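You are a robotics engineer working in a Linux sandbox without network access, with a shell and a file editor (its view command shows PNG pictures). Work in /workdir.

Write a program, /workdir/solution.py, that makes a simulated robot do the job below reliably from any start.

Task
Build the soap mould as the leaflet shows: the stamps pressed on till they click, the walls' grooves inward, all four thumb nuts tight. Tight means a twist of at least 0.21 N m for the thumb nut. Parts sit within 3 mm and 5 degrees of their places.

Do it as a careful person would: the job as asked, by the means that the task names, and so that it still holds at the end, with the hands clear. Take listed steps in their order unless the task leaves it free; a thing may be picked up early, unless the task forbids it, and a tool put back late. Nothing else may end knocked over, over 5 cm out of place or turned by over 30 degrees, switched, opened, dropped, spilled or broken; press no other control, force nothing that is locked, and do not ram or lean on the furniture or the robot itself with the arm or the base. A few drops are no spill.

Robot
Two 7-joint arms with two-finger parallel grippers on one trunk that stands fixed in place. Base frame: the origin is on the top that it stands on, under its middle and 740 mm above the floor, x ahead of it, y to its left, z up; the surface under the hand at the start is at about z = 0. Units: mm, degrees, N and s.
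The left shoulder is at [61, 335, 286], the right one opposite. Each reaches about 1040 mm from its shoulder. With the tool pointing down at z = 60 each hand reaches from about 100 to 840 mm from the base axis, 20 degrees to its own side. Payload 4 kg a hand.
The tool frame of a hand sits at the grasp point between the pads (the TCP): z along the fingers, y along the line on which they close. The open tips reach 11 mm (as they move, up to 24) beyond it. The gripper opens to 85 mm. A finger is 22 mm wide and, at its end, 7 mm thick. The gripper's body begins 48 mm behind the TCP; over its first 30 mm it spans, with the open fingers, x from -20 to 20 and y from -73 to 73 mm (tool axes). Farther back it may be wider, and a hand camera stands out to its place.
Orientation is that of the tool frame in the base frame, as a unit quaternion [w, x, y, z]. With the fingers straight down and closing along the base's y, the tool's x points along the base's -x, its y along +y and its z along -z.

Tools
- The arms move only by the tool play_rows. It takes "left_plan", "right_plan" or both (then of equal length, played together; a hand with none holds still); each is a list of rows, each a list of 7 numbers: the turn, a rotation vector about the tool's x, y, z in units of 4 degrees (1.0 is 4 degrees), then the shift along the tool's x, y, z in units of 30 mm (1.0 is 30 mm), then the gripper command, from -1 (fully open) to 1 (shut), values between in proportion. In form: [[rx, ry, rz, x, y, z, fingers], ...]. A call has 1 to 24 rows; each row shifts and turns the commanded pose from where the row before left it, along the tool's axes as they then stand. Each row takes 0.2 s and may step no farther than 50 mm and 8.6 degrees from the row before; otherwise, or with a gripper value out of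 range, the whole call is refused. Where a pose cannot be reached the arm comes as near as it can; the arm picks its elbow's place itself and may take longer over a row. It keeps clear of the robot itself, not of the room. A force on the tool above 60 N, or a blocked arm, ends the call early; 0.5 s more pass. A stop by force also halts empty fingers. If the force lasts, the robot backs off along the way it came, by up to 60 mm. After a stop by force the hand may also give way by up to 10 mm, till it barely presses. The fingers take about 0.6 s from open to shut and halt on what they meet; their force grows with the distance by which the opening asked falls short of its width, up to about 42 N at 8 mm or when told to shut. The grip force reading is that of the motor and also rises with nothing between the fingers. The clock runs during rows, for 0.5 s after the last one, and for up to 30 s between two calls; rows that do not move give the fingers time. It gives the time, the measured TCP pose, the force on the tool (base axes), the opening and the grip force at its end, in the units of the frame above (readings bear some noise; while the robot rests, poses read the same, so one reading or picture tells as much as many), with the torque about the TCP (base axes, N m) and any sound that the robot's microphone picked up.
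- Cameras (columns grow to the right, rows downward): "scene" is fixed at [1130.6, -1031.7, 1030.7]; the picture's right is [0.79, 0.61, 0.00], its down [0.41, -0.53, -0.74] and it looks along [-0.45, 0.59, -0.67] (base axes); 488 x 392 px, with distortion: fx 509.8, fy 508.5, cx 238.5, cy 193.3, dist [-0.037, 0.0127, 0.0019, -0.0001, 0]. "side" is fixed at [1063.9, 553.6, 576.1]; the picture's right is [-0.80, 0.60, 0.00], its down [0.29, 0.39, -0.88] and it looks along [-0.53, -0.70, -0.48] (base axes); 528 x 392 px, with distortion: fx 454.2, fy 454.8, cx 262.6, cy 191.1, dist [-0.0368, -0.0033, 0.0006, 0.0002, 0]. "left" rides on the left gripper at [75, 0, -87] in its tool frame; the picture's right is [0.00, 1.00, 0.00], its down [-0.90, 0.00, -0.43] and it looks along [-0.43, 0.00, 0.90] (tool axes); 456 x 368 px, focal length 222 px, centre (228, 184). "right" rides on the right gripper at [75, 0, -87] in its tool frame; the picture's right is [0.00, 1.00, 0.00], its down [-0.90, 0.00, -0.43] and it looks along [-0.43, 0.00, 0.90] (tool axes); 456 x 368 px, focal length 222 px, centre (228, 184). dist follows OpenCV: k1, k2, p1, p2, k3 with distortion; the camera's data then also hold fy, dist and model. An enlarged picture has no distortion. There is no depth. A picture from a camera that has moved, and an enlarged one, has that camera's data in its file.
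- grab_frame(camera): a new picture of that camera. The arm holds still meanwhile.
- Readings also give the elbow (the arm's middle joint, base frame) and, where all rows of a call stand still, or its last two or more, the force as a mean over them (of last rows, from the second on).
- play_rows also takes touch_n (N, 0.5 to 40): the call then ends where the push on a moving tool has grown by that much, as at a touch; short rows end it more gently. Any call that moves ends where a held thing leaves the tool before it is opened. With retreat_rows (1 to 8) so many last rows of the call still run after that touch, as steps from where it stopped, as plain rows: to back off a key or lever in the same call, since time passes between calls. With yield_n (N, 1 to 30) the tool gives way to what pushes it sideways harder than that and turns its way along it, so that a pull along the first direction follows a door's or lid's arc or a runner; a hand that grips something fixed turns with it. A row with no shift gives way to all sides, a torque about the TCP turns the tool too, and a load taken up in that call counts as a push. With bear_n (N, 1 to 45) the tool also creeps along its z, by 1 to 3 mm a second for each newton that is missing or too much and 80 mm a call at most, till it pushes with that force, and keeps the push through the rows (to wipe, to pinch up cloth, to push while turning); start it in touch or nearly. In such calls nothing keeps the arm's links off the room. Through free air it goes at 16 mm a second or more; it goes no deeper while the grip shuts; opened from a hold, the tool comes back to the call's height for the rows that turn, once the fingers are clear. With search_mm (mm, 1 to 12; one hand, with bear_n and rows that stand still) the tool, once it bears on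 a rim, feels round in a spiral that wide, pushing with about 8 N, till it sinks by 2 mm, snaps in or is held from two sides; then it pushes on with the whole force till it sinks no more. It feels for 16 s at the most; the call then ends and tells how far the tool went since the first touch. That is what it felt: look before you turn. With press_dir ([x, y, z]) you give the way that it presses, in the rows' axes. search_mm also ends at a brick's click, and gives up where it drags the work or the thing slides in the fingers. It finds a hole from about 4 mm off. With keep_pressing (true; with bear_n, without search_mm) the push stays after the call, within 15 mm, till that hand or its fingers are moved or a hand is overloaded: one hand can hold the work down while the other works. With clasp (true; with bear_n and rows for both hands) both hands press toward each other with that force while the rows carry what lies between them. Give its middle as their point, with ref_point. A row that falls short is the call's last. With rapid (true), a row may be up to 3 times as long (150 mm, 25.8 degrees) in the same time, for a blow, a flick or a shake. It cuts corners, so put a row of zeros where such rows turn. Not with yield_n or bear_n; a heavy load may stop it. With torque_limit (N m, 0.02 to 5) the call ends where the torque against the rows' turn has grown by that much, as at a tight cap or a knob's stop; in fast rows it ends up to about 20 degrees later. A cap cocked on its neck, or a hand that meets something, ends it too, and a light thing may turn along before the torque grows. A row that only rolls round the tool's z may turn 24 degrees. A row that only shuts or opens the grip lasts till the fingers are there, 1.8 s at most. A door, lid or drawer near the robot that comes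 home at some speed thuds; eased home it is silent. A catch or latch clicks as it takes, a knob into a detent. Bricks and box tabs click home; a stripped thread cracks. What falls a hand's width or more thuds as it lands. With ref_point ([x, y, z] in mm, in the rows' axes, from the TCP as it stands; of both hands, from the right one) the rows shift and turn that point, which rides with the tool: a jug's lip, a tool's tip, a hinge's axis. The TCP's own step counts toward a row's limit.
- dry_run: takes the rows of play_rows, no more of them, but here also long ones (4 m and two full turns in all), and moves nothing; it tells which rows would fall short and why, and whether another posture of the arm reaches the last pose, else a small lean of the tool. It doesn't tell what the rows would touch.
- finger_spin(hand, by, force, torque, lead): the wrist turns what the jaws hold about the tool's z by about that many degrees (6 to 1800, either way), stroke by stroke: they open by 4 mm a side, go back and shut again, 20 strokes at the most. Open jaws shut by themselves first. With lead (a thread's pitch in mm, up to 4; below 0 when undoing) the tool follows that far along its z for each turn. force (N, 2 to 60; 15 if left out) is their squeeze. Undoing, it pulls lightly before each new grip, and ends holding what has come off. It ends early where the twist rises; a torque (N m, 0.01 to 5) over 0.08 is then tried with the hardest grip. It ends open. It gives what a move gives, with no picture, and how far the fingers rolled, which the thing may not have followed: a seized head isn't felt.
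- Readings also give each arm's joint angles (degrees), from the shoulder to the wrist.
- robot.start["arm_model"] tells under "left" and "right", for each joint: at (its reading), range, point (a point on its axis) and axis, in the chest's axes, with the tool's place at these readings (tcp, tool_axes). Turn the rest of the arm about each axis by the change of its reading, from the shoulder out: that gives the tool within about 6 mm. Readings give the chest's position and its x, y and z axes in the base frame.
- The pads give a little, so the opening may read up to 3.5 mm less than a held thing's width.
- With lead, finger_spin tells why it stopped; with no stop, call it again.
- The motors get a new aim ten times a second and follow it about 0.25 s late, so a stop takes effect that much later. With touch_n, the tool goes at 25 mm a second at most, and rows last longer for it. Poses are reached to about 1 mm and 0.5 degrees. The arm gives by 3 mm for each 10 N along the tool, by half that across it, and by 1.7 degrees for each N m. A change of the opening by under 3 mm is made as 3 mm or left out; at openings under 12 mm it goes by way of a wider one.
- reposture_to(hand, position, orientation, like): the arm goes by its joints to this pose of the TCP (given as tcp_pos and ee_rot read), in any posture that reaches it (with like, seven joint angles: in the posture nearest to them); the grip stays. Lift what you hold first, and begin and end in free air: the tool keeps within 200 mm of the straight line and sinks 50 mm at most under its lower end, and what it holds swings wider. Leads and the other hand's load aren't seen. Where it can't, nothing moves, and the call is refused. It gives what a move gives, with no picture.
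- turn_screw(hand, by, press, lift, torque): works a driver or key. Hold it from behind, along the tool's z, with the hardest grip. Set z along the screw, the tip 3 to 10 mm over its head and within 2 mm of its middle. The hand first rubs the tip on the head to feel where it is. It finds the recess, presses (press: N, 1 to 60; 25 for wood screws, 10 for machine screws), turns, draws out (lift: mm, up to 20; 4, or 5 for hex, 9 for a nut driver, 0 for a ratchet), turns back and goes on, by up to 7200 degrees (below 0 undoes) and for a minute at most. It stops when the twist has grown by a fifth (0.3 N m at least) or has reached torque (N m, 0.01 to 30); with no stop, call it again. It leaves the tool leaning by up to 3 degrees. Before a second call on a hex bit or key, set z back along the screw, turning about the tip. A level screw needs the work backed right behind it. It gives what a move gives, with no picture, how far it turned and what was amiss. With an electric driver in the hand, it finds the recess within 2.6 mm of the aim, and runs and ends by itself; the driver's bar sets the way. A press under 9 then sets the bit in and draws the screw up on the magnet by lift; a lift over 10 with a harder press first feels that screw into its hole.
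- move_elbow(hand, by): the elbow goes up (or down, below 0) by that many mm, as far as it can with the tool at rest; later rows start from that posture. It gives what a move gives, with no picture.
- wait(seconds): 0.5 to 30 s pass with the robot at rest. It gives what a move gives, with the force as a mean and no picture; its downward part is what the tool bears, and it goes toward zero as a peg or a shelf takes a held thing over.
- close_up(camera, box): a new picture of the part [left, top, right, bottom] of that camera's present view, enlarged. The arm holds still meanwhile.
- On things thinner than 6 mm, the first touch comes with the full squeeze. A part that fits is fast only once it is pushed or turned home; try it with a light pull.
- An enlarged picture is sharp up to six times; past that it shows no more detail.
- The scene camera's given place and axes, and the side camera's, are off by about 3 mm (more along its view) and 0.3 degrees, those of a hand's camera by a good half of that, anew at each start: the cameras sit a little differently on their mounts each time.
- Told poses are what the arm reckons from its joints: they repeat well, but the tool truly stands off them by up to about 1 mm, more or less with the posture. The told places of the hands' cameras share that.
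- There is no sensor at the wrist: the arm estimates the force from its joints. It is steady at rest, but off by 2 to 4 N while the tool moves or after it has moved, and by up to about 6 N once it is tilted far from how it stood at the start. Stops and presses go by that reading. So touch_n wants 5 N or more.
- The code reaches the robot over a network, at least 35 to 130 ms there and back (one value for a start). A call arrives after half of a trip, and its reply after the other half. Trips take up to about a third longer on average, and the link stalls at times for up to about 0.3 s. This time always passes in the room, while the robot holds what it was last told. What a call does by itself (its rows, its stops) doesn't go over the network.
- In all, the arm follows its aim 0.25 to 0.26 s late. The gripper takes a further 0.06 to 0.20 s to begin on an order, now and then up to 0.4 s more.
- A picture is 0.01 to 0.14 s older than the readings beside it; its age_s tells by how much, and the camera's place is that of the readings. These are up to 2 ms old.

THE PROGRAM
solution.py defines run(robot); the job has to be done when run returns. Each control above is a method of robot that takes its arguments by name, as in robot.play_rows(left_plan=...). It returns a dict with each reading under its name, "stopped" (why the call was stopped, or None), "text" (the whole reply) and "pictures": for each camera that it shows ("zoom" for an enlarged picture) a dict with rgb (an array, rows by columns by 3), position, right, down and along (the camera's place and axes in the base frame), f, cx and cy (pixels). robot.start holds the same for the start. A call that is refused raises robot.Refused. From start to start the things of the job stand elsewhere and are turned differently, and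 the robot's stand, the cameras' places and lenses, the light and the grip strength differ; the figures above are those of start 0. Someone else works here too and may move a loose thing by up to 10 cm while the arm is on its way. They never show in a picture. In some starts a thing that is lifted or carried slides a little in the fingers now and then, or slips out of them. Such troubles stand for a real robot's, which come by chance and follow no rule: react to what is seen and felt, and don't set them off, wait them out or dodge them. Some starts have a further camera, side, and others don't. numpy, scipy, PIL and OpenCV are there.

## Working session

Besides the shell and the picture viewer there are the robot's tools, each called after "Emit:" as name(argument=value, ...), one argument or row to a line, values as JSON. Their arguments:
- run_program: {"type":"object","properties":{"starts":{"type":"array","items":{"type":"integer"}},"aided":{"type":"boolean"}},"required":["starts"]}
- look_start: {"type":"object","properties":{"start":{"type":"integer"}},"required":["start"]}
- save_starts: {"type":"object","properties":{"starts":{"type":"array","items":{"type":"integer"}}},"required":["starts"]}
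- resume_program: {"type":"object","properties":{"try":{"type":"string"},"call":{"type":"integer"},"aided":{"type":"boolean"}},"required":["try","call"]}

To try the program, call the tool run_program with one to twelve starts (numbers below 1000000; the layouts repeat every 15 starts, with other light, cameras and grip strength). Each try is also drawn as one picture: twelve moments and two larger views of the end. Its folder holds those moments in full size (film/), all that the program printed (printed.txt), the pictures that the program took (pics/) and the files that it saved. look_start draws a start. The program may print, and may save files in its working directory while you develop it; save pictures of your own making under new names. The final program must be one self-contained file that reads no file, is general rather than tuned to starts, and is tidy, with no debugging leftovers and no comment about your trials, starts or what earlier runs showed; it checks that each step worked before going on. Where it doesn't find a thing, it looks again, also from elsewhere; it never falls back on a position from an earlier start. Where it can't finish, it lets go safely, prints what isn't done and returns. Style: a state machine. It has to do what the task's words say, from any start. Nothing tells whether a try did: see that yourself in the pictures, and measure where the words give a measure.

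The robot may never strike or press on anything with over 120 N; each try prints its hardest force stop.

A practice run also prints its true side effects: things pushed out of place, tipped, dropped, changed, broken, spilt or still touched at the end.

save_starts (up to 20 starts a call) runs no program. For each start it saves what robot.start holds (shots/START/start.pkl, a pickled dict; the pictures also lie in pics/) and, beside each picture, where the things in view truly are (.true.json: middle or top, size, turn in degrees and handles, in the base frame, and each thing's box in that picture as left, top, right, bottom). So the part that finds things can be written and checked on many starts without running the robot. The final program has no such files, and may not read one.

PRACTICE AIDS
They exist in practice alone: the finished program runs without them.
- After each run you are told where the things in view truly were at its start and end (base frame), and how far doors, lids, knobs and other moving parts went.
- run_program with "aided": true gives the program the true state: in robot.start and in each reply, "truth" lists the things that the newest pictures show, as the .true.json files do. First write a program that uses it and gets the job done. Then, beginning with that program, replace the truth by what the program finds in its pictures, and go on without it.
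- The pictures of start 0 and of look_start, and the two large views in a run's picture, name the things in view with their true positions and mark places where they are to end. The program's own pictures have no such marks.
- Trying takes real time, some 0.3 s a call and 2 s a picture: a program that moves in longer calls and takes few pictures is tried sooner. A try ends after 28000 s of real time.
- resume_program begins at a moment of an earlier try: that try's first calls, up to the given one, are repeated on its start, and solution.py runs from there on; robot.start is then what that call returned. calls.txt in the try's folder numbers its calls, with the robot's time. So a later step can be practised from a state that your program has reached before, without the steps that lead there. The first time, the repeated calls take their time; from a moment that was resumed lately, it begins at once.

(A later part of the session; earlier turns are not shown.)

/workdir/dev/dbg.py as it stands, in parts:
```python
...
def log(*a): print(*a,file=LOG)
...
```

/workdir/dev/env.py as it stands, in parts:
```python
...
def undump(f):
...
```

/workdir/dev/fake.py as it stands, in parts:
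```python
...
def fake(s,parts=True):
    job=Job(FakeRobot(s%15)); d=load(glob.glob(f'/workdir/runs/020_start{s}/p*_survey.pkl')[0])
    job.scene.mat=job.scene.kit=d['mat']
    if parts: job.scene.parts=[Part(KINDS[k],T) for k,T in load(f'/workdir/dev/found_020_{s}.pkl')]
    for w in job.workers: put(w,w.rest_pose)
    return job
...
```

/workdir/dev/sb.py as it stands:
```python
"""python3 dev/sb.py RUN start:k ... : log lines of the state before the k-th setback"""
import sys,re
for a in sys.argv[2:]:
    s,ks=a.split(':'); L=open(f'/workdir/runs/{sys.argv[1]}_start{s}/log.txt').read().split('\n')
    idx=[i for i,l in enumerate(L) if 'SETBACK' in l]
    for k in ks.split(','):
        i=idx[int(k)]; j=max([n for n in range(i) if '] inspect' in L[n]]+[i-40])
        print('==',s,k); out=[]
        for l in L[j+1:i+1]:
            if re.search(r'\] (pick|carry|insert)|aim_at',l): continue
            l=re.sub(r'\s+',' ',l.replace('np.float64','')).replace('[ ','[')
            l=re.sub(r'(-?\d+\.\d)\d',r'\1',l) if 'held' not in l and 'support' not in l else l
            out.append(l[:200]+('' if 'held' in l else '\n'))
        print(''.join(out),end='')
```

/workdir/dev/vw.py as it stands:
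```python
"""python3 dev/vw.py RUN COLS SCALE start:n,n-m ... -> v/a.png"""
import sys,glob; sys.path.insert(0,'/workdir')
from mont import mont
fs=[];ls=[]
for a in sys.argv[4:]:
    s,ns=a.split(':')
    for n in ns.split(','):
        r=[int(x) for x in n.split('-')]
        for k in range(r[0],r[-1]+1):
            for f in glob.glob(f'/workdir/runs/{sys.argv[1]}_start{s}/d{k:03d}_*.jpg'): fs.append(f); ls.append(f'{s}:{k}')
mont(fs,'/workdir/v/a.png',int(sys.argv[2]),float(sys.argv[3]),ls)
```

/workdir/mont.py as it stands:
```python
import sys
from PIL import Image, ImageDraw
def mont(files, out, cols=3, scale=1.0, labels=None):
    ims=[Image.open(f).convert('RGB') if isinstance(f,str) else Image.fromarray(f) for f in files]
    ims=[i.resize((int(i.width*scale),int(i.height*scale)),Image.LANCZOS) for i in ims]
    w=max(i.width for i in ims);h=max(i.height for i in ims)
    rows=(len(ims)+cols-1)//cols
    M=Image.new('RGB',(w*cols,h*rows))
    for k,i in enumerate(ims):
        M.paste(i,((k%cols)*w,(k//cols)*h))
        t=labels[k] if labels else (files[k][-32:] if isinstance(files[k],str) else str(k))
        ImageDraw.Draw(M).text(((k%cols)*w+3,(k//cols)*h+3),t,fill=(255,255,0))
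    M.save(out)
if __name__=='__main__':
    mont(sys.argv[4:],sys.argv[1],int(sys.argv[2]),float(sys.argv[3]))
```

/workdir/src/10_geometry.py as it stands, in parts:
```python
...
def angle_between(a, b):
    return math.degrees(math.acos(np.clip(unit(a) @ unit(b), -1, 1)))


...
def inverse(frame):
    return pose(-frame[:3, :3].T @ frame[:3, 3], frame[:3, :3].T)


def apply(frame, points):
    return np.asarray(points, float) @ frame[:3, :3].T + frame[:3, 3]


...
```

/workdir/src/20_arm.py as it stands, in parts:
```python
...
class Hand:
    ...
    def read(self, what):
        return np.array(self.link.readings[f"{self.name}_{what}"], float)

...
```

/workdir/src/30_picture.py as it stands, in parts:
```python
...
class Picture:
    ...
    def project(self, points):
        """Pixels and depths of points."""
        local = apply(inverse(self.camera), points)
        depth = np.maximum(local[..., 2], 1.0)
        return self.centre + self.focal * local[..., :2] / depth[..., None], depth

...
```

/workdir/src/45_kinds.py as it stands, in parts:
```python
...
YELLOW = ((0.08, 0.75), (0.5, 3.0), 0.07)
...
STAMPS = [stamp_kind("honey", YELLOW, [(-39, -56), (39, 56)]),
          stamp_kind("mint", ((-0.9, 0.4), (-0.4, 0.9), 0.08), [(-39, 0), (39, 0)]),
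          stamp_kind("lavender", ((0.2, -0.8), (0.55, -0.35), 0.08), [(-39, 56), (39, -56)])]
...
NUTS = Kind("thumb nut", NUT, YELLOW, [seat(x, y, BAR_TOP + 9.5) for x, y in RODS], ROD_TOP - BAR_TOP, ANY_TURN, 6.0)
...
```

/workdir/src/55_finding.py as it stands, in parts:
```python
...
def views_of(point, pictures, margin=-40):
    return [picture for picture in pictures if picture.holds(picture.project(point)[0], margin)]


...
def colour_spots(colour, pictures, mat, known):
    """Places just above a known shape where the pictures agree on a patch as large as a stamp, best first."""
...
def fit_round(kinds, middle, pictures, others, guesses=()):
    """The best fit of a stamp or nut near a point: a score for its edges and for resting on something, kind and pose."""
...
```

View /workdir/v/a.png

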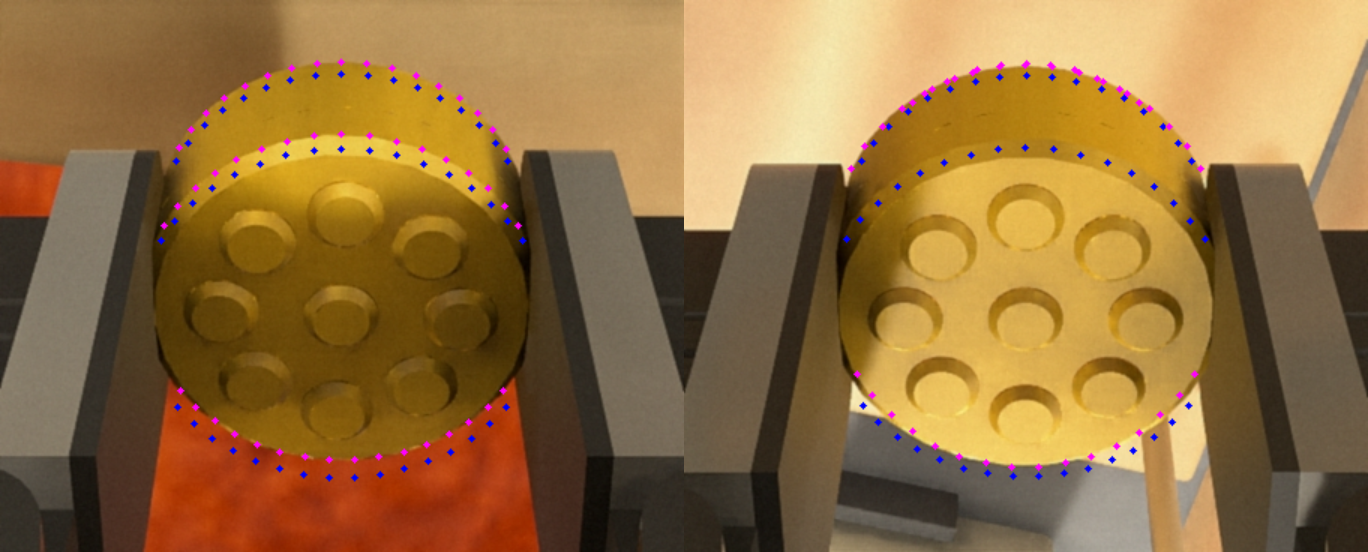

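```bash
cd /workdir && cat src/40_shapes.py
```

```text
# ---------------------------------------------------------------- shapes

class Shape:
    """Boxes (low, high) and upright drums (x, y, radius, foot, top), with the edges to look for."""

    def __init__(self, boxes=(), drums=(), lines=(), rings=(), spacing=3.0):
        self.boxes = np.array(boxes, float).reshape(-1, 2, 3)
        self.drums = np.array(drums, float).reshape(-1, 5)
        self.spacing = spacing
        points, tangents = [np.zeros((0, 3))], [np.zeros((0, 3))]
        for a, b in np.array(lines, float).reshape(-1, 2, 3):
            count = max(2, round(np.linalg.norm(b - a) / spacing))
            points.append(a + (b - a) * ((np.arange(count) + 0.5) / count)[:, None])
            tangents.append(np.tile(unit(b - a), (count, 1)))
        for x, y, z, radius in rings:
            angles = np.linspace(0, 2 * np.pi, max(14, round(2 * np.pi * radius / spacing)), endpoint=False)
            outward = np.stack([np.cos(angles), np.sin(angles), 0 * angles], 1)
            points.append([x, y, z] + radius * outward)
            tangents.append(np.cross(Z, outward))
        self.points, self.tangents = np.concatenate(points), np.concatenate(tangents)
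        corners = [*self.boxes.reshape(-1, 3)]
        for x, y, radius, foot, top in self.drums:
            corners += [(x - radius, y - radius, foot), (x + radius, y + radius, top)]
        self.low, self.high = np.min(corners, 0), np.max(corners, 0)

    def edges(self, eye):
        """Points on the edges that an eye (in the shape's frame) sees, and their directions."""
        points, tangents = [self.points], [self.tangents]
        for x, y, radius, foot, top in self.drums:
            toward = eye[:2] - (x, y)
            if np.linalg.norm(toward) < 0.2 * abs(eye[2] - top) + radius:
                continue
            count = max(2, round((top - foot) / self.spacing))
            heights = foot + (top - foot) * (np.arange(count) + 0.5) / count
            for side in (-1, 1):
                angle = math.atan2(toward[1], toward[0]) + side * math.acos(radius / np.linalg.norm(toward))
                points.append([x + radius * math.cos(angle), y + radius * math.sin(angle), 0] + heights[:, None] * Z)
                tangents.append(np.tile(Z, (count, 1)))
        points, tangents = np.concatenate(points), np.concatenate(tangents)
        seen = ~self.hides(points, eye, -0.15)
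        return points[seen], tangents[seen]

    def hides(self, points, eye, grow=0.0):
        """Whether the shape, grown a little, lies between each point and the eye."""
        way = eye - points
        way = np.where(np.abs(way) < 1e-6, 1e-6, way)[:, None]
        start = points[:, None]
        hidden = np.zeros(len(points), bool)
        if len(self.boxes):
            a, b = (self.boxes[:, 0] - grow - start) / way, (self.boxes[:, 1] + grow - start) / way
            enter, leave = np.minimum(a, b).max(-1), np.maximum(a, b).min(-1)
            hidden |= ((leave > np.maximum(enter, 0)) & (enter < 1)).any(1)
        if len(self.drums):
            offset = start[..., :2] - self.drums[:, :2]
            speed = (way[..., :2] ** 2).sum(-1)
            nearest = -(offset * way[..., :2]).sum(-1) / speed
            half = nearest ** 2 - ((offset ** 2).sum(-1) - (self.drums[:, 2] + grow) ** 2) / speed
            root = np.sqrt(np.maximum(half, 0))
            a = (self.drums[:, 3] - grow - start[..., 2]) / way[..., 2]
            b = (self.drums[:, 4] + grow - start[..., 2]) / way[..., 2]
            enter, leave = np.maximum(nearest - root, np.minimum(a, b)), np.minimum(nearest + root, np.maximum(a, b))
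            hidden |= ((half > 0) & (leave > np.maximum(enter, 0)) & (enter < 1)).any(1)
        return hidden

    def distance(self, points):
        """Distance of each point from the shape, below 0 inside."""
        points = points[..., None, :]
        gaps = [np.maximum(self.boxes[:, 0] - points, points - self.boxes[:, 1])]
        radial = np.linalg.norm(points[..., :2] - self.drums[:, :2], axis=-1) - self.drums[:, 2]
        axial = np.maximum(self.drums[:, 3] - points[..., 2], points[..., 2] - self.drums[:, 4])
        gaps.append(np.stack([radial, axial, np.full_like(axial, -1e3)], -1))
        gaps = np.concatenate(gaps, -2)
        return (np.linalg.norm(np.maximum(gaps, 0), axis=-1) + np.minimum(gaps.max(-1), 0)).min(-1)

    @functools.cache
    def skin(self, spacing):
        """Points spread over the faces of all boxes and drums."""
        points = []
        for low, high in self.boxes:
            ticks = [np.linspace(a, b, max(2, math.ceil((b - a) / spacing) + 1)) for a, b in zip(low, high)]
            grid = np.stack(np.meshgrid(*ticks), -1).reshape(-1, 3)
            points.append(grid[((grid == low) | (grid == high)).any(1)])
        for x, y, radius, foot, top in self.drums:
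            levels = np.linspace(foot, top, max(2, math.ceil((top - foot) / spacing) + 1))
            circles = [(radius, z) for z in levels]
            circles += [(r, z) for r in np.arange(radius - spacing, 0, -spacing) for z in (foot, top)]
            for r, z in circles:
                angles = np.linspace(0, 2 * np.pi, max(6, round(2 * np.pi * r / spacing)), endpoint=False)
                points.append(np.stack([x + r * np.cos(angles), y + r * np.sin(angles), z + 0 * angles], 1))
        return np.concatenate(points)


def racked(shape):
    """The shape without the edges that the rails of its rack hide."""
    kept = (np.abs(shape.points[:, 0]) > 53) | (shape.points[:, 2] > shape.low[2] + 12)
    shape.points, shape.tangents = shape.points[kept], shape.tangents[kept]
    return shape


def box_lines(low, high):
    corners = list(itertools.product(*zip(low, high)))
    return [(a, b) for a, b in itertools.combinations(corners, 2) if sum(p != q for p, q in zip(a, b)) == 1]


def wall_shape(half_length, half_thickness, depth, grooves, holes=()):
    """A wall with grooves (middle, width) down its +y face; they flare at the top."""
    back, face, floor, top = -half_thickness, half_thickness, half_thickness - depth, 22.5
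    body = ((-half_length, back, -top), (half_length, floor, top))
    boxes = [body]
    lines = [line for line in box_lines(*body) if line[0][1] == back]
    cuts = [-half_length] + [m + s * w / 2 for m, w in grooves for s in (-1, 1)] + [half_length]
    for left, right in zip(cuts[::2], cuts[1::2]):
        boxes.append(((left, floor - 1, -top), (right, face, top - 0.1)))
        flared = [x if abs(x) == half_length else x + s * GROOVE_FLARE for x, s in ((left, 1), (right, -1))]
        for z, ends in ((-top, (left, right)), (top, flared)):
            lines.append(((ends[0], face, z), (ends[1], face, z)))
            lines += [((x, floor + 0.6, z), (x, face - 0.6, z)) for x in ends]
        lines += [((x, face, -top), (x, face, top - GROOVE_FLARE)) for x in (left, right)]
    for middle, width in grooves:
        lines += [((middle - width / 2, floor, z), (middle + width / 2, floor, z)) for z in (-top, top)]
    rings = [(x, (back + floor) / 2, z, 3.6) for x in holes for z in (-top, top)]
    return Shape(boxes, lines=lines, rings=rings)


def flares_of(wall):
    """The edges that the flares of its grooves make on a wall's top."""
    lines = [((x, low[1] + 1.7, wall.high[2]), (x, high[1] - 0.7, wall.high[2])) for low, high in wall.boxes[1:]
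             for x in (low[0] + GROOVE_FLARE, high[0] - GROOVE_FLARE) if abs(x) < wall.high[0] - 5]
    return Shape(wall.boxes, lines=lines, spacing=0.5)


def divider_shape(half_length, notches, side):
    """A divider with notches in its upper (side 1) or lower (side -1) half."""
    cuts = [-half_length] + [m + s * SLOT / 2 for m in notches for s in (-1, 1)] + [half_length]
    spine = ((-half_length, -2, min(0, -21 * side)), (half_length, 2, max(0, -21 * side)))
    boxes, lines = [spine], [line for line in box_lines(*spine) if line[0][2] or line[1][2]]
    for left, right in zip(cuts[::2], cuts[1::2]):
        tooth = ((left, -2, min(-side, 21 * side)), (right, 2, max(-side, 21 * side)))
        boxes.append(tooth)
        lines += [line for line in box_lines(*tooth) if max(abs(line[0][2]), abs(line[1][2])) > 1]
    return Shape(boxes, lines=lines)


def tip_reach(opening):
    """How far the finger tips reach beyond the TCP."""
    return -29.4 + 0.935 * math.sqrt(57.15 ** 2 - (opening / 2 - 5.1) ** 2)


def finger_boxes(opening):
    half, tip = opening / 2, tip_reach(opening)
    for x, inner, outer, back, front in ((11, half, half + 7, tip - 37.5, tip),
                                         (8, half + 6, half + 13.5, tip - 42, tip - 6.5),
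                                         (8, half + 6, half + 20, tip - 42, tip - 22),
                                         (15, half - 1, half + 35, tip - 60, tip - 39),
                                         (19, min(half, 8), 64 + opening / 8, -97, tip - 58)):
        yield (-x, inner, back), (x, outer, front)
        yield (-x, -outer, back), (x, -inner, front)


@functools.cache
def jaws_shape(opening):
    """What of the hand stands in its own camera's view."""
    return Shape([((-20, -45, -100), (20, 45, -52)), *finger_boxes(opening)])


@functools.cache
def gripper_shape(opening):
    """The whole hand with its camera, up to the wrist."""
    boxes = [((-20, -45, -100), (20, 45, -48)), ((35, -14, -125), (99, 14, -82)),
             ((35, -47, -177), (82, 47, -130)), ((-56, -25, -123), (-31, 25, -82))]
    return Shape([*boxes, *finger_boxes(opening)], [(0, 0, 38, -160, -98), (0, 0, 46, -330, -160)])


def pad_shape(opening):
    """The edges of the finger pads that the hand's own camera sees."""
    half, tip = opening / 2 + 0.13, tip_reach(opening) - 0.1
    lines = []
    for side in (-1, 1):
        lines += [((11, side * (half + y), tip - 35), (11, side * (half + y), tip - 7)) for y in (0, 1.57, 6.64)]
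        lines += [((-5, side * half, tip), (5, side * half, tip)),
                  ((-11, side * half, tip - 25), (-11, side * half, tip - 8)),
                  ((11, side * (half + 2), tip - 37.5), (11, side * (half + 6), tip - 37.5))]
    return Shape([((-1, -1, -50), (1, 1, -49))], lines=lines, spacing=1.5)


GROOVE_FLARE, SLOT = 1.5, 5.3
MAT_TOP, BASE_TOP, PEG_TOP, ROD_TOP = 14.0, 32.0, 37.3, 105.0
WALL_TOP, BAR_TOP = BASE_TOP + 45, BASE_TOP + 57
MAT_LOW, MAT_HIGH = (-112.5, -389.5, 0.0), (216.0, 390.0, MAT_TOP)
PEGS = [(x, y) for x in (-39.0, 39.0) for y in (-56.0, 0.0, 56.0)]
RODS = [(x, y) for x in (-89.0, 89.0) for y in (-108.0, 108.0)]
ROD_POINTS = np.array([(x, y, z) for x, y in RODS for z in np.linspace(BASE_TOP, ROD_TOP - 2, 12)])
PLATE = ((-104.8, -129.9, MAT_TOP), (104.8, 129.9, BASE_TOP - 1))
BAR_BOX = ((-102, -18, -6), (102, 18, 6))

BASE = Shape([PLATE], [(x, y, 3, BASE_TOP, ROD_TOP - 1) for x, y in RODS],
             [line for line in box_lines(*PLATE) if min(line[0][2], line[1][2]) > MAT_TOP],
             [(x, y, PEG_TOP, 2.75) for x, y in PEGS] + [(x, y, ROD_TOP, 2) for x, y in RODS], spacing=5)
MAT = Shape([(MAT_LOW, MAT_HIGH)], lines=[line for line in box_lines(MAT_LOW, MAT_HIGH) if line[0][2]], spacing=10)
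RACKS = Shape([((2.3 - half_x, y + side * apart - 2.5, MAT_TOP), (2.3 + half_x, y + side * apart + 2.5, MAT_TOP + 12))
               for half_x, apart, ys in ((50, 10.5, (-232.3, -176.3)), (60, 6.5, (170, 210, 250)))
               for y in ys for side in (-1, 1)]
              + [((x - 3, y - 20, MAT_TOP), (x + 3, y + 20, MAT_TOP + 10)) for x in (-58, 62) for y in (300, 364)])
LONG_WALL = wall_shape(122, 10.5, 5, [(-88, 13.4), (-28, SLOT), (28, SLOT), (88, 13.4)], (-108, 108))
SHORT_WALL = racked(wall_shape(79.5, 6, 4, [(0, SLOT)]))
LONG_DIVIDER = racked(divider_shape(85, (-28, 28), 1))
CROSS_DIVIDER = racked(divider_shape(79.5, (0,), -1))
BAR = Shape([BAR_BOX], lines=box_lines(*BAR_BOX), rings=[(x, 0, z, 3.8) for x in (-89, 89) for z in (-6, 6)])
STAMP = Shape(drums=[(0, 0, 15, -6, 5.2)], rings=[(0, 0, -6, 15), (0, 0, 5.2, 15), (0, 0, -6, 6)], spacing=2)
STAMP_HOLE = Shape([((-10, -10, -6), (10, 10, 5))], rings=[(0, 0, -6, 6), (0, 0, -4.5, 3.7)], spacing=1)
NUT = Shape(drums=[(0, 0, 14, -4.5, 4.5), (0, 0, 8, -9.5, -4)], spacing=1.5,
            rings=[(0, 0, 4.5, 14), (0, 0, -4.5, 14), (0, 0, 4.5, 3.3), (0, 0, -9.5, 8), (0, 0, -9.5, 4.65)])
```

```bash
cd /workdir && python3 dev/sb.py 023 51:0,1,2,3 | cut -c1-260; grep -n -E "found|SETBACK" runs/023_start51/log.txt | cut -c1-420
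```

```text
== 51 0
 SETBACK the left hand finds no place to look from
== 51 1
 SETBACK the left hand finds no place to look from
== 51 2
 inspect d[136, 137] cross divider 0.9 [-0.3 210.1 35.3] tilt 0 yaw -0.1
 pick ('right', 'grasp [-24. -0. 26.] from 0 w4 c6', 'open', (20.0), 'lean', 0)
 567 play_rows stopped in row 2 (right hand): the held thing left the tool; the commanded pose is now the measured one  SETBACK the cross divider left the fingers
== 51 3
 inspect d[140, 141] cross divider 0.8 [0.4 209.6 34.6] tilt 1 yaw -179.9
 pick ('left', 'grasp [16. -0. 26.] from 0 w4 c6', 'open', (20.0), 'lean', 1)
 617 play_rows stopped in row 2 (left hand): the held thing left the tool; the commanded pose is now the measured one  SETBACK the cross divider left the fingers
7:    found 9 of 9 long wa [  17. -295.   38.] 0; long wa [  -7. -371.   38.] 0; cross d [  2. 210.  35.] 0; short w [   2. -176.   38.] 0; clamp b [  2. 300.  30.] 1; cross d [  2. 250.  35.] 0; short w [   2. -232.   38.] 0; clamp b [  2. 364.  30.] 0; long di [  2. 170.  37.] 0
8:    found 9 of 10 honey s [227. 240.  15.] 38; thumb n [191. 405.  14.] 93; honey s [224. -81.  17.] 45; thumb n [159.  85.  25.] 5; honey s [221. 211.  21.] 90; mint st [ 198. -188.   21.] 2; mint st [ 142. -148.   20.] 1; lavende [ 198. -382.   21.] 1; lavende [ 232. -258.    7.] 6
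78:  SETBACK the left hand finds no place to look from
81:    found 9 of 9 long wa [  -7. -371.   38.] 0; short w [   2. -176.   38.] 0; long wa [  17. -295.   37.] 1; cross d [  2. 250.  36.] 1; clamp b [  2. 364.  30.] 179; long di [  2. 170.  36.] 1; clamp b [  2. 300.  30.] 1; cross d [  2. 210.  36.] 0; short w [   2. -232.   38.] 0
82:    found 6 of 6 thumb n [159.  85.  24.] 2; thumb n [192. 406.  14.] 89; thumb n [118. 224.  23.] 1; thumb n [141. 324.  23.] 4; lavende [ 198. -382.   21.] 1; lavende [ 232. -258.    7.] 5
101:  SETBACK the left hand finds no place to look from
104:    found 9 of 9 long wa [  17. -295.   38.] 0; long wa [  -7. -371.   38.] 0; short w [   2. -176.   38.] 0; clamp b [  2. 364.  30.] 179; cross d [  2. 250.  36.] 1; clamp b [  2. 300.  30.] 179; cross d [  3. 210.  36.] 1; long di [  2. 170.  36.] 0; short w [   2. -232.   38.] 0
105:    found 5 of 5 thumb n [159.  85.  24.] 3; thumb n [118. 224.  23.] 2; thumb n [192. 406.  14.] 89; thumb n [141. 324.  22.] 1; lavende [ 198. -381.   21.] 1
238:  SETBACK the cross divider left the fingers
241:    found 3 of 3 cross d [  2. 210.  35.] 0; clamp b [  2. 300.  30.] 179; clamp b [  2. 364.  29.] 1
242:    found 3 of 4 thumb n [141. 324.  23.] 3; thumb n [159.  85.  24.] 2; thumb n [192. 405.  13.] 93
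249:  SETBACK the cross divider left the fingers
252:    found 3 of 3 clamp b [  2. 300.  30.] 180; cross d [  2. 210.  35.] 1; clamp b [  2. 364.  30.] 1
253:    found 3 of 4 thumb n [159.  85.  24.] 0; thumb n [118. 224.  23.] 1; thumb n [142. 324.  23.] 5
353:  SETBACK no thumb nut is in sight
356:    found 0 of 1 
357:    found 0 of 1 
358:  SETBACK no thumb nut is in sight
361:    found 0 of 1 
362:    found 0 of 1 
363:  SETBACK no thumb nut is in sight
366:    found 0 of 1 
367:    found 1 of 1 thumb n [192. 405.  14.] 90
378:  SETBACK the thumb nut left the fingers
381:    found 0 of 1 
382:    found 0 of 1 
383:  SETBACK no thumb nut is in sight
```

```bash
cd /workdir && grep -h -E "SIDE|SLIP" runs/023_start*/log.txt -H | sed 's/runs.023_start//; s/.log.txt://' | cut -c1-120
```

```text
51      held d118 0.82 8.3 [-1.8  8.5  8.3] SLIP
55      held d37 0.91 4.3 [  1.    8.  -18.3] SLIP
55      held d122 0.79 12.5 [-0.9  1.6  8. ] SLIP
55      held d123 0.79 12.6 [-1.1  1.6  8.1] SLIP
55    SIDE d124 0.66 [-0.  -0.2  0.4  0.1 -0.6  0. ]
56      held d42 0.85 5.9 [ 11.2   2.6 -26.7] SLIP
59      held d29 0.93 4.0 [-7.2  3.6 14.3] SLIP
```

```bash
cd /workdir && grep -n -B8 -A12 "held d118" runs/023_start51/log.txt | cut -c1-200;  grep -n -B6 -A14 "held d122" runs/023_start55/log.txt | cut -c1-200; python3 dev/vw.py 023 3 1 51:117,118,119 55:121,122,124
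```

```text
194-    pick ('right', 'grasp [ 4.  0. 26.] from 0 w4 c0', 'open', np.float64(20.0), 'lean', 0)
195-    aim_at d[114] support 0.90/213 [ -0.2 170.6  34.6] tilt 0 yaw -0.0
196-[499 t894 r2125 c110] carry long divider right
197-      held d115 0.80 0.8  
198-[500 t894 r2127 c110] insert long divider right
199-      held d116 0.66 1.2 [-0.6  0.8 -0.9] 
200-    look_at_mould d[117] support 0.72/147 [ 0.  -0.1  0. ] tilt 0 yaw -0.1
201-    fitted [-0.25 -0.09  0.11] [[0.5, -0.7, 0.1], [0.2, -0.1, 0.0], [0.3, -0.4, 0.3], [0.1, 0.2, 0.3]]
202:      held d118 0.82 8.3 [-1.8  8.5  8.3] SLIP
203-[505 t902 r2147 c112] carry long divider right
204-      held d119 0.70 1.1 [-0.6  0.7 -0.8] 
205-[506 t902 r2150 c112] insert long divider right
206-      held d120 0.68 1.2 [-0.7  1.  -0.7] 
207-    look_at_mould d[121] support 0.71/147 [-0.   0.3  0. ] tilt 0 yaw 0.1
208-    fitted [-0.23 -0.01  0.07] [[0.5, -0.5, 0.1], [0.1, -0.2, 0.0], [0.1, -0.3, 0.2], [0.1, 0.1, 0.2]]
209-      held d122 0.70 1.0  
210-      held d123 0.76 0.8  
211-    enter True 0.0 [-6.74 -5.8 ] [ 0.57  0.29 -6.27  0.29 -0.31 -0.19] [-0.5  0.4  1.3]
212-    lower True [ 0.25  0.44 -0.45 -0.17 -0.09 -0.12] [-0.2  1.   6. ]
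213-[520 t923 r2199 c114] confirm long divider right
214-    confirm d[124, 125] support 0.81/379 [-0.4 -0.4 53.2] tilt 0 yaw 90.3
195-[442 t806 r2018 c79] carry long divider left
196-      held d119 0.70 0.9  
197-[443 t806 r2020 c80] insert long divider left
198-      held d120 0.78 1.4 [-0.8  1.1 -0.9] 
199-    look_at_mould d[121] support 0.75/150 [ 0.9 -0.3  0.1] tilt 0 yaw -0.0
200-    fitted [-0.67 -0.03  0.26] [[-0.6, 0.3, 0.1], [0.4, -0.6, 0.1], [0.3, 0.7, -0.2], [0.6, 0.4, 0.0]]
201:      held d122 0.79 12.5 [-0.9  1.6  8. ] SLIP
202-[448 t814 r2039 c81] carry long divider left
203-      held d123 0.79 12.6 [-1.1  1.6  8.1] SLIP
204-    SIDE d124 0.66 [-0.  -0.2  0.4  0.1 -0.6  0. ]
205-      held d125 0.70 1.0 [-0.7  0.5 -0.2] 
206-[455 t833 r2089 c82] insert long divider left
207-      held d126 0.77 1.3 [-0.9  0.9 -0.2] 
208-    look_at_mould d[127] support 0.77/150 [0.1 0.1 0. ] tilt 0 yaw -0.0
209-    fitted [-0.68  0.02  0.24] [[-0.5, 0.2, 0.2], [0.3, -0.7, 0.2], [0.4, 0.7, -0.2], [0.6, 0.5, 0.0]]
210-      held d128 0.68 0.7  
211-      held d129 0.73 1.3 [-0.8 -1.   1.1] 
212-    enter True 0.0 [-6.29 -5.52] [-0.13 -0.5  -5.9  -0.02 -0.26 -0.04] [ 0.1  0.3 -1.7]
213-    lower True [-0.8   1.26 -0.23  0.27  0.1  -0.04] [-0.7  0.7  4.7]
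214-[469 t856 r2143 c84] confirm long divider left
215-    confirm d[130, 131] support 0.70/370 [ 0.5  1.6 52.5] tilt 3 yaw 90.2
```

View /workdir/v/a.png

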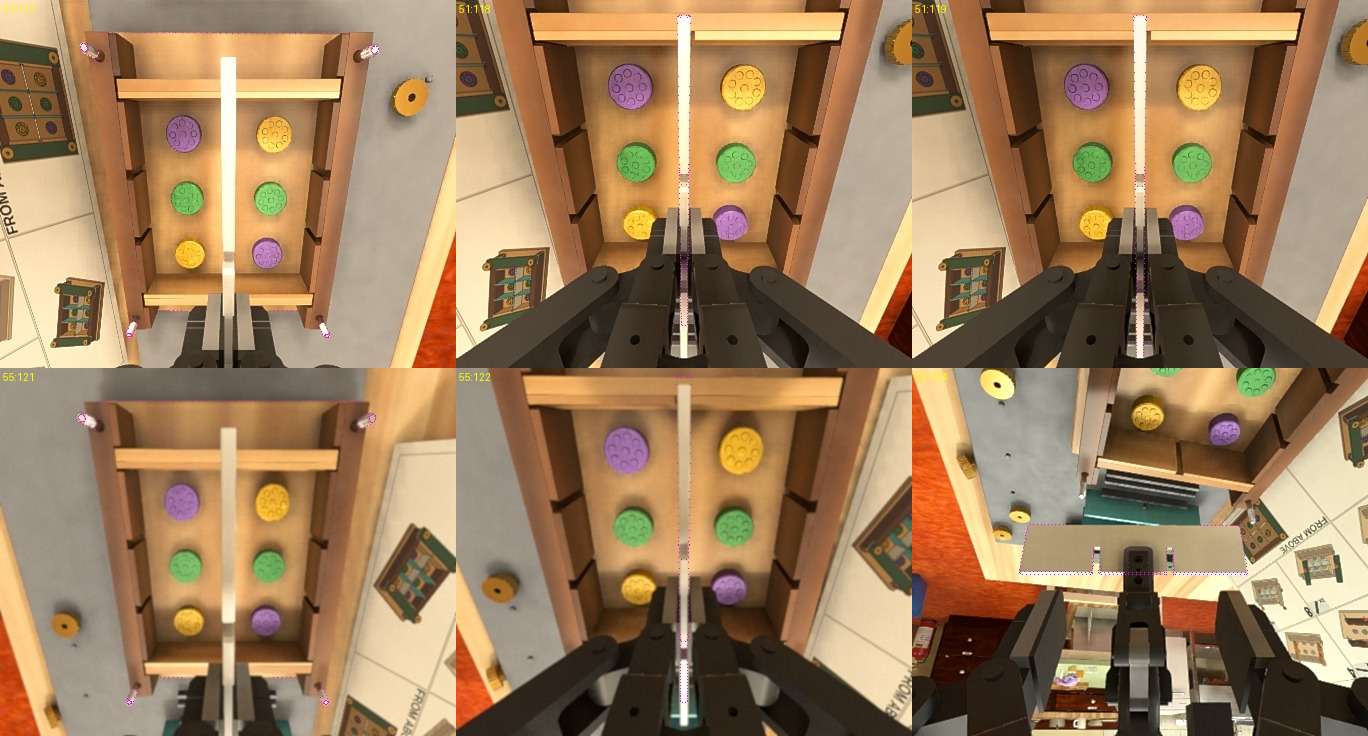

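```bash
cd /workdir && python3 dev/sb.py 023 49:0,1,2 54:0,1,2 51:7 | cut -c1-240; grep -A12 "missed the short" runs/023_start54/log.txt | cut -c1-200;  grep -n -E "found .* of [0-9]+ .*(thumb|honey)" runs/023_start{50,55}/log.txt | cut -c1-460
```

```text
== 49 0
 inspect d[42, 43, 44] lavender stamp 0.8 [181.7 -265.1 19.5] tilt 0 yaw -124.7
 pick ('right', 'grasp [0. 0. 18.9] from 0 w30 c3', 'open', (46.0), 'lean', 0)
 held d46 0.94 0.2  213 play_rows heard: thud|stopped in row 12 (right hand): the held thing left the tool; the commanded pose is now the measured one  SETBACK the lavender stamp left the fingers
== 49 1
 inspect d[116, 117] long divider 0.2 [-0.5 153.9 25.1] tilt 75 yaw 0.1
 SETBACK the long divider is not where it was
== 49 2
 inspect d[129, 130] cross divider 0.9 [0.3 210.3 34.6] tilt 0 yaw 0.1
 pick ('left', 'grasp [24. 0. 26.] from 0 w4 c6', 'open', (20.0), 'lean', 0)
 held d132 0.80 0.3  547 play_rows heard: thud|stopped in row 9 (left hand): the held thing left the tool; the commanded pose is now the measured one  SETBACK the cross divider left the fingers
== 54 0
 inspect d[2, 3, 4] mint stamp 0.9 [118.1 -231.8 20.9] tilt 0 yaw 93.5
 pick ('right', 'grasp [0. 0. 18.9] from 0 w30 c3', 'open', (46.0), 'lean', 0)
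 SETBACK the mint stamp is not where it was
== 54 1
 inspect d[111, 112, 113, 114] short wall 0.7 [104.7 -421.1 9.6] tilt 98 yaw -0.1
 pick None
 SETBACK the short wall leaves no room for the fingers
== 54 2
 inspect d[116, 117, 118, 119] short wall 0.7 [105.1 -421.3 9.7] tilt 98 yaw -0.2
 pick ('right', 'grasp [-41.7 -26.6 0. ] from 90 w45 c48', 'open', (48.5), 'lean', 17)
 SETBACK the fingers missed the short wall
== 51 7
 inspect d[210, 211, 212] thumb nut 0.8 [191.9 404.8 13. ] tilt 90 yaw -57.4
 pick ('left', 'grasp [17.4 0. 4. ] from 90 w28 c14', 'open', (44.0), 'lean', 0)
 held d214 0.89 0.0 [965 t1681 r3740 c212] hand_over thumb nut left
 meet grasp [0. 0. 16.4] from 0 w28 c0 ('[110. 130. 200.] tilt 36 yaw 68.3', array([54.3, 36.4]))
 966 play_rows heard: thud|stopped in row 16 (left hand): the held thing left the tool; the commanded pose is now the measured one  SETBACK the thumb nut left the fingers
  SETBACK the fingers missed the short wall
[539 t1041 r2509 c127] recover short wall right
[547 t1058 r2537 c127] survey short wall right
    found 6 of 6 cross d [  2. 250.  35.] 1; long di [  2. 170.  34.] 1; cross d [  2. 210.  35.] 1; clamp b [  2. 300.  30.] 1; short w [ 109. -438.    7.] 92; clamp b [  2. 364.  29.] 179
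    found 4 of 4 thumb n [231. 162.  12.] 30; thumb n [129. 233.  23.] 1; thumb n [193.  67.  24.] 3; thumb n [135.  90.  24.] 1
[579 t1110 r2637 c142] inspect short wall left
    inspect d[122, 123, 124, 125] short wall 0.78 [ 109.7 -436.3    4.9] tilt 90 yaw 9.1
[587 t1134 r2676 c142] pick short wall left
    pick ('right', 'grasp [ 41.7 -20.3   0. ] from 90 w45 c24', 'open', np.float64(61.0), 'lean', 15)
    aim_at d[126] support 0.80/120 [ 110.1 -436.7    6.1] tilt 90 yaw -170.8
[597 t1157 r2713 c142] carry short wall right
      held d127 0.84 0.6  
[598 t1157 r2714 c143] hand_over short wall right
runs/023_start50/log.txt:8:    found 9 of 10 honey s [228. 227.  13.] 31; honey s [223.  84.  15.] 53; thumb n [125. 208.  23.] 3; thumb n [199. 344.  23.] 4; thumb n [177. 158.  23.] 4; mint st [ 174. -172.   19.] 2; mint st [ 241. -278.    6.] 2; lavende [ 200. -402.   14.] 34; lavende [ 227. -134.   15.] 43
runs/023_start50/log.txt:324:    found 1 of 1 thumb n [168. 425.   4.] 1
runs/023_start55/log.txt:8:    found 9 of 10 honey s [ 165. -213.   20.] 1; honey s [195.  13.  21.] 1; thumb n [229. 205.  15.] 57; thumb n [175.  69.  24.] 2; thumb n [167. 278.  24.] 2; mint st [ 225. -268.   14.] 48; mint st [ 226. -202.   13.] 43; lavende [175. -80.  19.] 1; lavende [ 228. -136.   13.] 35
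runs/023_start55/log.txt:344:    found 1 of 1 thumb n [198. 337.  24.] 2
```

```bash
cd /workdir && ls runs/02[23]_start*/p*_survey.pkl | sed 's/runs.//; s/_survey.pkl//' | tr '\n' ' '; grep -c "" /dev/null; grep -E "found [0-9]+ of" runs/02[23]_start*/log.txt | awk '$3!=$5' | cut -c1-60; cat > /tmp/t3.py <<'E'
exec(open('/workdir/dev/env.py').read())
for f,spot in (('023_start50/p001',(168,425,4)),('023_start55/p001',(198,337,24)),('023_start51/p001',(118,224,23)),('023_start51/p001',(141,324,23)),('023_start51/p001',(221,211,21))):
    d=undump(f'/workdir/runs/{f}_survey.pkl'); known=[tuple(x) for x in d['known']]; mat=d['mat']
    P=colour_spots(YELLOW,d['pictures'],mat,known); L=apply(inverse(mat),P)
    print(f,spot,len(P),L[:14].round().tolist())
    i=np.linalg.norm(L-spot,axis=1).argmin(); print('  nearest',i,L[i])
    for m in (P[i],apply(mat,spot)):
        v=views_of(m,d['pictures'],5); r=fit_round([STAMPS[0],NUTS],m,v,known); print('   ',len(v),round(r[0],2),r[1].name,apply(inverse(mat),r[2][:3,3]),angle_between(r[2][:3,2],Z))
E
timeout 500 python3 -u /tmp/t3.py
```

```text
022_start30/p001 022_start31/p001 022_start31/p006 022_start31/p152 022_start31/p170 022_start31/p189 022_start31/p219 022_start31/p238 022_start32/p001 022_start32/p106 022_start33/p001 022_start33/p006 022_start33/p087 022_start35/p001 022_start35/p073 022_start35/p089 022_start35/p105 022_start35/p121 022_start35/p137 022_start35/p153 022_start37/p001 022_start38/p001 022_start38/p149 022_start38/p182 022_start38/p199 022_start38/p219 022_start39/p001 022_start39/p016 022_start39/p079 022_start40/p001 022_start40/p142 022_start40/p172 022_start40/p202 022_start40/p221 022_start40/p285 022_start40/p286 022_start41/p001 022_start41/p132 022_start41/p136 022_start41/p154 022_start41/p173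 022_start41/p214 022_start41/p291 022_start41/p292 022_start42/p001 022_start42/p016 022_start42/p045 022_start42/p050 022_start42/p065 022_start42/p070 022_start42/p085 022_start44/p001 022_start44/p129 022_start44/p151 022_start44/p181 023_start46/p001 023_start47/p001 023_start49/p001 023_start49/p047 023_start49/p118 023_start49/p133 023_start50/p001 023_start50/p195 023_start50/p196 023_start51/p001 023_start51/p042 023_start51/p053 023_start51/p139 023_start51/p143 023_start51/p204 023_start51/p205 023_start51/p206 023_start51/p207 023_start51/p208 023_start51/p209 023_start51/p215 023_start51/p216 023_start53/p001 023_start53/p156 023_start53/p159 023_start53/p162 023_start53/p165 023_start53/p168 023_start53/p171 023_start53/p174 023_start53/p177 023_start54/p001 023_start54/p006 023_start54/p115 023_start54/p121 023_start55/p001 023_start55/p206 023_start55/p207 023_start56/p001 023_start56/p026 023_start57/p001 023_start58/p001 023_start59/p001 0
runs/022_start31/log.txt:    found 2 of 4 thumb n [229.  53.
runs/022_start31/log.txt:    found 3 of 4 thumb n [229.  53.
runs/022_start31/log.txt:    found 2 of 4 thumb n [229.  53.
runs/022_start31/log.txt:    found 2 of 4 thumb n [229.  53.
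runs/022_start31/log.txt:    found 2 of 4 thumb n [229.  53.
runs/022_start38/log.txt:    found 9 of 10 honey s [ 130. -2
runs/022_start38/log.txt:    found 3 of 4 thumb n [212. 168.
runs/022_start38/log.txt:    found 3 of 4 thumb n [212. 168.
runs/022_start38/log.txt:    found 3 of 4 thumb n [141. -14.
runs/022_start39/log.txt:    found 9 of 10 honey s [225. 211
runs/022_start40/log.txt:    found 3 of 4 thumb n [229. 206.
runs/022_start40/log.txt:    found 2 of 4 thumb n [229. 205.
runs/022_start40/log.txt:    found 3 of 4 thumb n [229. 205.
runs/022_start40/log.txt:    found 0 of 1 
runs/022_start41/log.txt:    found 8 of 10 thumb n [249. 148
runs/022_start41/log.txt:    found 3 of 4 thumb n [249. 148.
runs/022_start41/log.txt:    found 3 of 4 thumb n [248. 149.
runs/022_start41/log.txt:    found 1 of 4 thumb n [249. 149.
runs/022_start41/log.txt:    found 0 of 1 
runs/022_start42/log.txt:    found 9 of 10 honey s [228. 182
runs/022_start42/log.txt:    found 6 of 7 thumb n [229.  -5.
runs/023_start49/log.txt:    found 9 of 10 thumb n [183. 337
runs/023_start50/log.txt:    found 9 of 10 honey s [228. 227
runs/023_start50/log.txt:    found 0 of 1 
runs/023_start51/log.txt:    found 9 of 10 honey s [227. 240
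runs/023_start51/log.txt:    found 3 of 4 thumb n [141. 324.
runs/023_start51/log.txt:    found 3 of 4 thumb n [159.  85.
runs/023_start51/log.txt:    found 0 of 1 
runs/023_start51/log.txt:    found 0 of 1 
runs/023_start51/log.txt:    found 0 of 1 
runs/023_start51/log.txt:    found 0 of 1 
runs/023_start51/log.txt:    found 0 of 1 
runs/023_start51/log.txt:    found 0 of 1 
runs/023_start51/log.txt:    found 0 of 1 
runs/023_start53/log.txt:    found 3 of 4 thumb n [142. -14.
runs/023_start53/log.txt:    found 3 of 4 thumb n [141. -14.
runs/023_start53/log.txt:    found 3 of 4 thumb n [141. -14.
runs/023_start55/log.txt:    found 9 of 10 honey s [ 165. -2
runs/023_start55/log.txt:    found 0 of 1 
023_start50/p001 (168, 425, 4) 16 [[228.0, 227.0, 8.0], [228.0, 224.0, 28.0], [225.0, 83.0, 8.0], [222.0, 83.0, 28.0], [126.0, 209.0, 32.0], [228.0, 101.0, 20.0], [234.0, 242.0, 20.0], [222.0, 209.0, 16.0], [201.0, 341.0, 20.0], [222.0, 62.0, 32.0], [243.0, 215.0, 16.0], [159.0, 422.0, 8.0], [177.0, 158.0, 32.0], [213.0, 236.0, 20.0]]
  nearest 11 [159. 422.   8.]
    3 0.43 honey stamp [165.77 426.54  -1.64] 27.275440339363957
    3 0.69 thumb nut [168.02 425.39   4.21] 1.667032968656828
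023_start55/p001 (198, 337, 24) 21 [[165.0, -214.0, 20.0], [195.0, 11.0, 20.0], [228.0, 206.0, 12.0], [174.0, 68.0, 32.0], [150.0, -208.0, 32.0], [168.0, 275.0, 28.0], [222.0, 203.0, 32.0], [186.0, 80.0, 20.0], [159.0, -229.0, 32.0], [180.0, 17.0, 32.0], [171.0, -199.0, 32.0], [201.0, 26.0, 32.0], [189.0, -4.0, 32.0], [174.0, 293.0, 20.0]]
  nearest 15 [198. 335.  28.]
    3 0.72 thumb nut [197.45 337.24  24.34] 2.205093208663151
    3 0.74 thumb nut [197.62 337.05  24.31] 7.494880933253101
023_start51/p001 (118, 224, 23) 21 [[228.0, 236.0, 8.0], [228.0, 230.0, 28.0], [198.0, 404.0, 12.0], [231.0, -85.0, 8.0], [225.0, -85.0, 28.0], [195.0, 395.0, 32.0], [162.0, 86.0, 20.0], [147.0, 80.0, 32.0], [225.0, -67.0, 16.0], [291.0, 452.0, 12.0], [234.0, 251.0, 20.0], [177.0, 401.0, 24.0], [219.0, 212.0, 32.0], [267.0, 461.0, 8.0]]
  nearest 12 [219. 212.  32.]
    3 0.56 honey stamp [221.38 210.77  21.2 ] 89.9782441241809
    4 0.78 thumb nut [117.72 224.14  23.81] 6.999293491697289
023_start51/p001 (141, 324, 23) 21 [[228.0, 236.0, 8.0], [228.0, 230.0, 28.0], [198.0, 404.0, 12.0], [231.0, -85.0, 8.0], [225.0, -85.0, 28.0], [195.0, 395.0, 32.0], [162.0, 86.0, 20.0], [147.0, 80.0, 32.0], [225.0, -67.0, 16.0], [291.0, 452.0, 12.0], [234.0, 251.0, 20.0], [177.0, 401.0, 24.0], [219.0, 212.0, 32.0], [267.0, 461.0, 8.0]]
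  nearest 11 [177. 401.  24.]
    4 0.26 thumb nut [180.47 400.63  19.57] 62.048698006289115
    5 0.8 thumb nut [140.91 324.03  23.87] 6.242871193543287
023_start51/p001 (221, 211, 21) 21 [[228.0, 236.0, 8.0], [228.0, 230.0, 28.0], [198.0, 404.0, 12.0], [231.0, -85.0, 8.0], [225.0, -85.0, 28.0], [195.0, 395.0, 32.0], [162.0, 86.0, 20.0], [147.0, 80.0, 32.0], [225.0, -67.0, 16.0], [291.0, 452.0, 12.0], [234.0, 251.0, 20.0], [177.0, 401.0, 24.0], [219.0, 212.0, 32.0], [267.0, 461.0, 8.0]]
  nearest 12 [219. 212.  32.]
    3 0.56 honey stamp [221.38 210.77  21.2 ] 89.9782441241809
    3 0.55 honey stamp [221.42 211.7   19.8 ] 89.85214632750511
```

```bash
cd /workdir && cat > dev/nuts.py <<'E'
"""first surveys of runs 020/022/023 with reference places of the round parts (mat frame) by layout"""
exec(open('/workdir/dev/env.py').read())
import re,os
def first_surveys(): 
    return [(int(re.search(r'start(\d+)',f).group(1)),f) for f in sorted(glob.glob('/workdir/runs/02[0-9]_start*/p001_survey.pkl'))]
def logged():
    R={}
    for f in glob.glob('/workdir/runs/02[0-9]_start*/log.txt'):
        s=int(re.search(r'start(\d+)',f).group(1)); L=[l for l in open(f) if 'found' in l]
        if len(L)<2 or 'of 10' not in L[1]: continue
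        for n,v in re.findall(r'(thumb n|honey s|mint st|lavende) \[([^\]]*)\]',L[1]): R.setdefault(s%15,[]).append((n,np.array(v.split(),float)))
    out={}
    for lay,items in R.items():
        groups=[]
        for n,p in items:
            g=[g for g in groups if np.linalg.norm(g[0][1]-p)<10]
            (g[0].append((n,p)) if g else groups.append([(n,p)]))
        out[lay]=[(max(set(n for n,_ in g),key=[n for n,_ in g].count),np.mean([p for _,p in g],0),len(g)) for g in groups]
    return out
REF=logged()
E
cat > /tmp/t4.py <<'E'
exec(open('/workdir/dev/nuts.py').read())
for lay in sorted(REF): print(lay,len(REF[lay]),[(n[0],p.round().astype(int).tolist(),c) for n,p,c in REF[lay] if n[0] in 'th'])
E
timeout 500 python3 -u /tmp/t4.py
```

```text
0 10 [('h', [126, 212, 20], 2), ('h', [225, -96, 15], 2), ('t', [226, 333, 13], 2), ('t', [144, 313, 24], 2), ('t', [233, 232, 14], 2), ('t', [168, 60, 23], 2)]
1 10 [('h', [138, -59, 22], 3), ('h', [215, -62, 22], 3), ('t', [230, 53, 13], 3), ('t', [206, 315, 24], 3), ('t', [175, 373, 24], 3), ('t', [133, 247, 24], 3)]
2 10 [('h', [182, -5, 21], 2), ('h', [212, -89, 20], 2), ('t', [124, 190, 24], 2), ('t', [146, 286, 24], 2), ('t', [201, 122, 24], 2), ('t', [204, 54, 24], 2)]
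3 10 [('h', [197, 45, 20], 2), ('h', [174, -52, 20], 2), ('t', [230, 135, 12], 2), ('t', [230, 370, 11], 2), ('t', [199, 194, 23], 2), ('t', [170, 259, 23], 2)]
4 10 [('t', [184, 338, 23], 2), ('h', [149, -83, 21], 2), ('t', [208, 249, 23], 2), ('t', [137, 308, 23], 2), ('t', [112, 203, 23], 2), ('h', [184, 14, 20], 1)]
5 10 [('h', [229, 227, 14], 3), ('h', [224, 84, 16], 3), ('t', [126, 208, 24], 3), ('t', [177, 158, 23], 3), ('t', [200, 344, 23], 3), ('t', [168, 426, 5], 2)]
6 9 [('h', [227, 240, 15], 1), ('t', [191, 405, 14], 1), ('h', [224, -81, 17], 1), ('t', [159, 85, 25], 1), ('h', [221, 211, 21], 1)]
7 10 [('h', [121, 175, 21], 2), ('h', [185, -59, 21], 2), ('t', [230, 245, 13], 3), ('t', [198, 163, 24], 2), ('t', [176, 359, 24], 1), ('t', [202, 306, 24], 2)]
8 10 [('h', [130, -240, 20], 4), ('h', [116, 240, 22], 4), ('t', [140, -14, 24], 4), ('t', [163, 174, 24], 4), ('t', [213, 169, 24], 4), ('t', [208, 367, 24], 2)]
9 10 [('h', [225, 211, 15], 3), ('t', [129, 233, 23], 3), ('t', [231, 161, 12], 3), ('t', [193, 67, 24], 3), ('t', [135, 90, 24], 3), ('h', [255, 17, 6], 2)]
10 10 [('h', [165, -213, 20], 3), ('h', [195, 13, 21], 3), ('t', [229, 205, 14], 3), ('t', [175, 69, 24], 3), ('t', [167, 278, 24], 3), ('t', [198, 338, 24], 2)]
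11 11 [('t', [248, 149, 5], 4), ('h', [240, 52, 7], 4), ('t', [126, 213, 24], 4), ('h', [231, -3, 11], 5), ('t', [207, 334, 24], 2), ('t', [232, 206, 16], 1), ('t', [244, 143, 22], 1)]
12 10 [('h', [228, 182, 14], 4), ('h', [227, -65, 15], 3), ('t', [229, 133, 12], 3), ('t', [229, -5, 13], 4), ('t', [153, 8, 24], 2), ('t', [242, 357, 15], 1)]
13 10 [('h', [253, 199, 8], 3), ('h', [233, -371, 8], 5), ('t', [228, 50, 14], 3), ('t', [141, 153, 25], 3), ('t', [125, 212, 24], 3), ('t', [212, 389, 23], 1)]
14 10 [('h', [216, -83, 19], 3), ('t', [156, -37, 23], 3), ('h', [195, 34, 21], 3), ('t', [157, 306, 24], 3), ('t', [155, 188, 24], 3), ('t', [160, 389, 24], 3)]
```

```bash
cd /workdir && cat >> dev/nuts.py <<'E'
REF[6]=[r for r in REF[6] if abs(r[1][1]-211)>3]+[('thumb n',np.array(p,float),1) for p in((118,224,23),(141,324,23))]
REF[11]=[r for r in REF[11] if r[2]>1 or r[1][1]>200]
E
cat > /tmp/t5.py <<'E'
exec(open('/workdir/dev/nuts.py').read())
rows=[]
for s,f in first_surveys():
    if s not in (51,55,50,41,31,38,42,49,22,28): continue
    d=undump(f); mat=d['mat']; tiles=[]
    for n,p,_ in REF[s%15]:
        if n[0]!='t': continue
        m=apply(mat,p)
        for pic in views_of(m,d['pictures'],5)[:4]:
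            uv,z=pic.project(m); r=28*pic.focal/z
            t=cv2.warpAffine(pic.rgb,np.array([[42/r,0,42-uv[0]*42/r],[0,42/r,42-uv[1]*42/r]]),(84,84)); tiles.append(t)
        tiles+=[np.zeros((84,84,3),np.uint8)]*(-len(tiles)%4)
    row=np.hstack(tiles); cv2.putText(row,str(s),(0,12),0,0.5,(255,0,255),1); rows.append(row)
cv2.imwrite('/workdir/v/a.png',np.vstack(rows)[...,::-1])
E
timeout 500 python3 -u /tmp/t5.py
```

```text
(no output)
```

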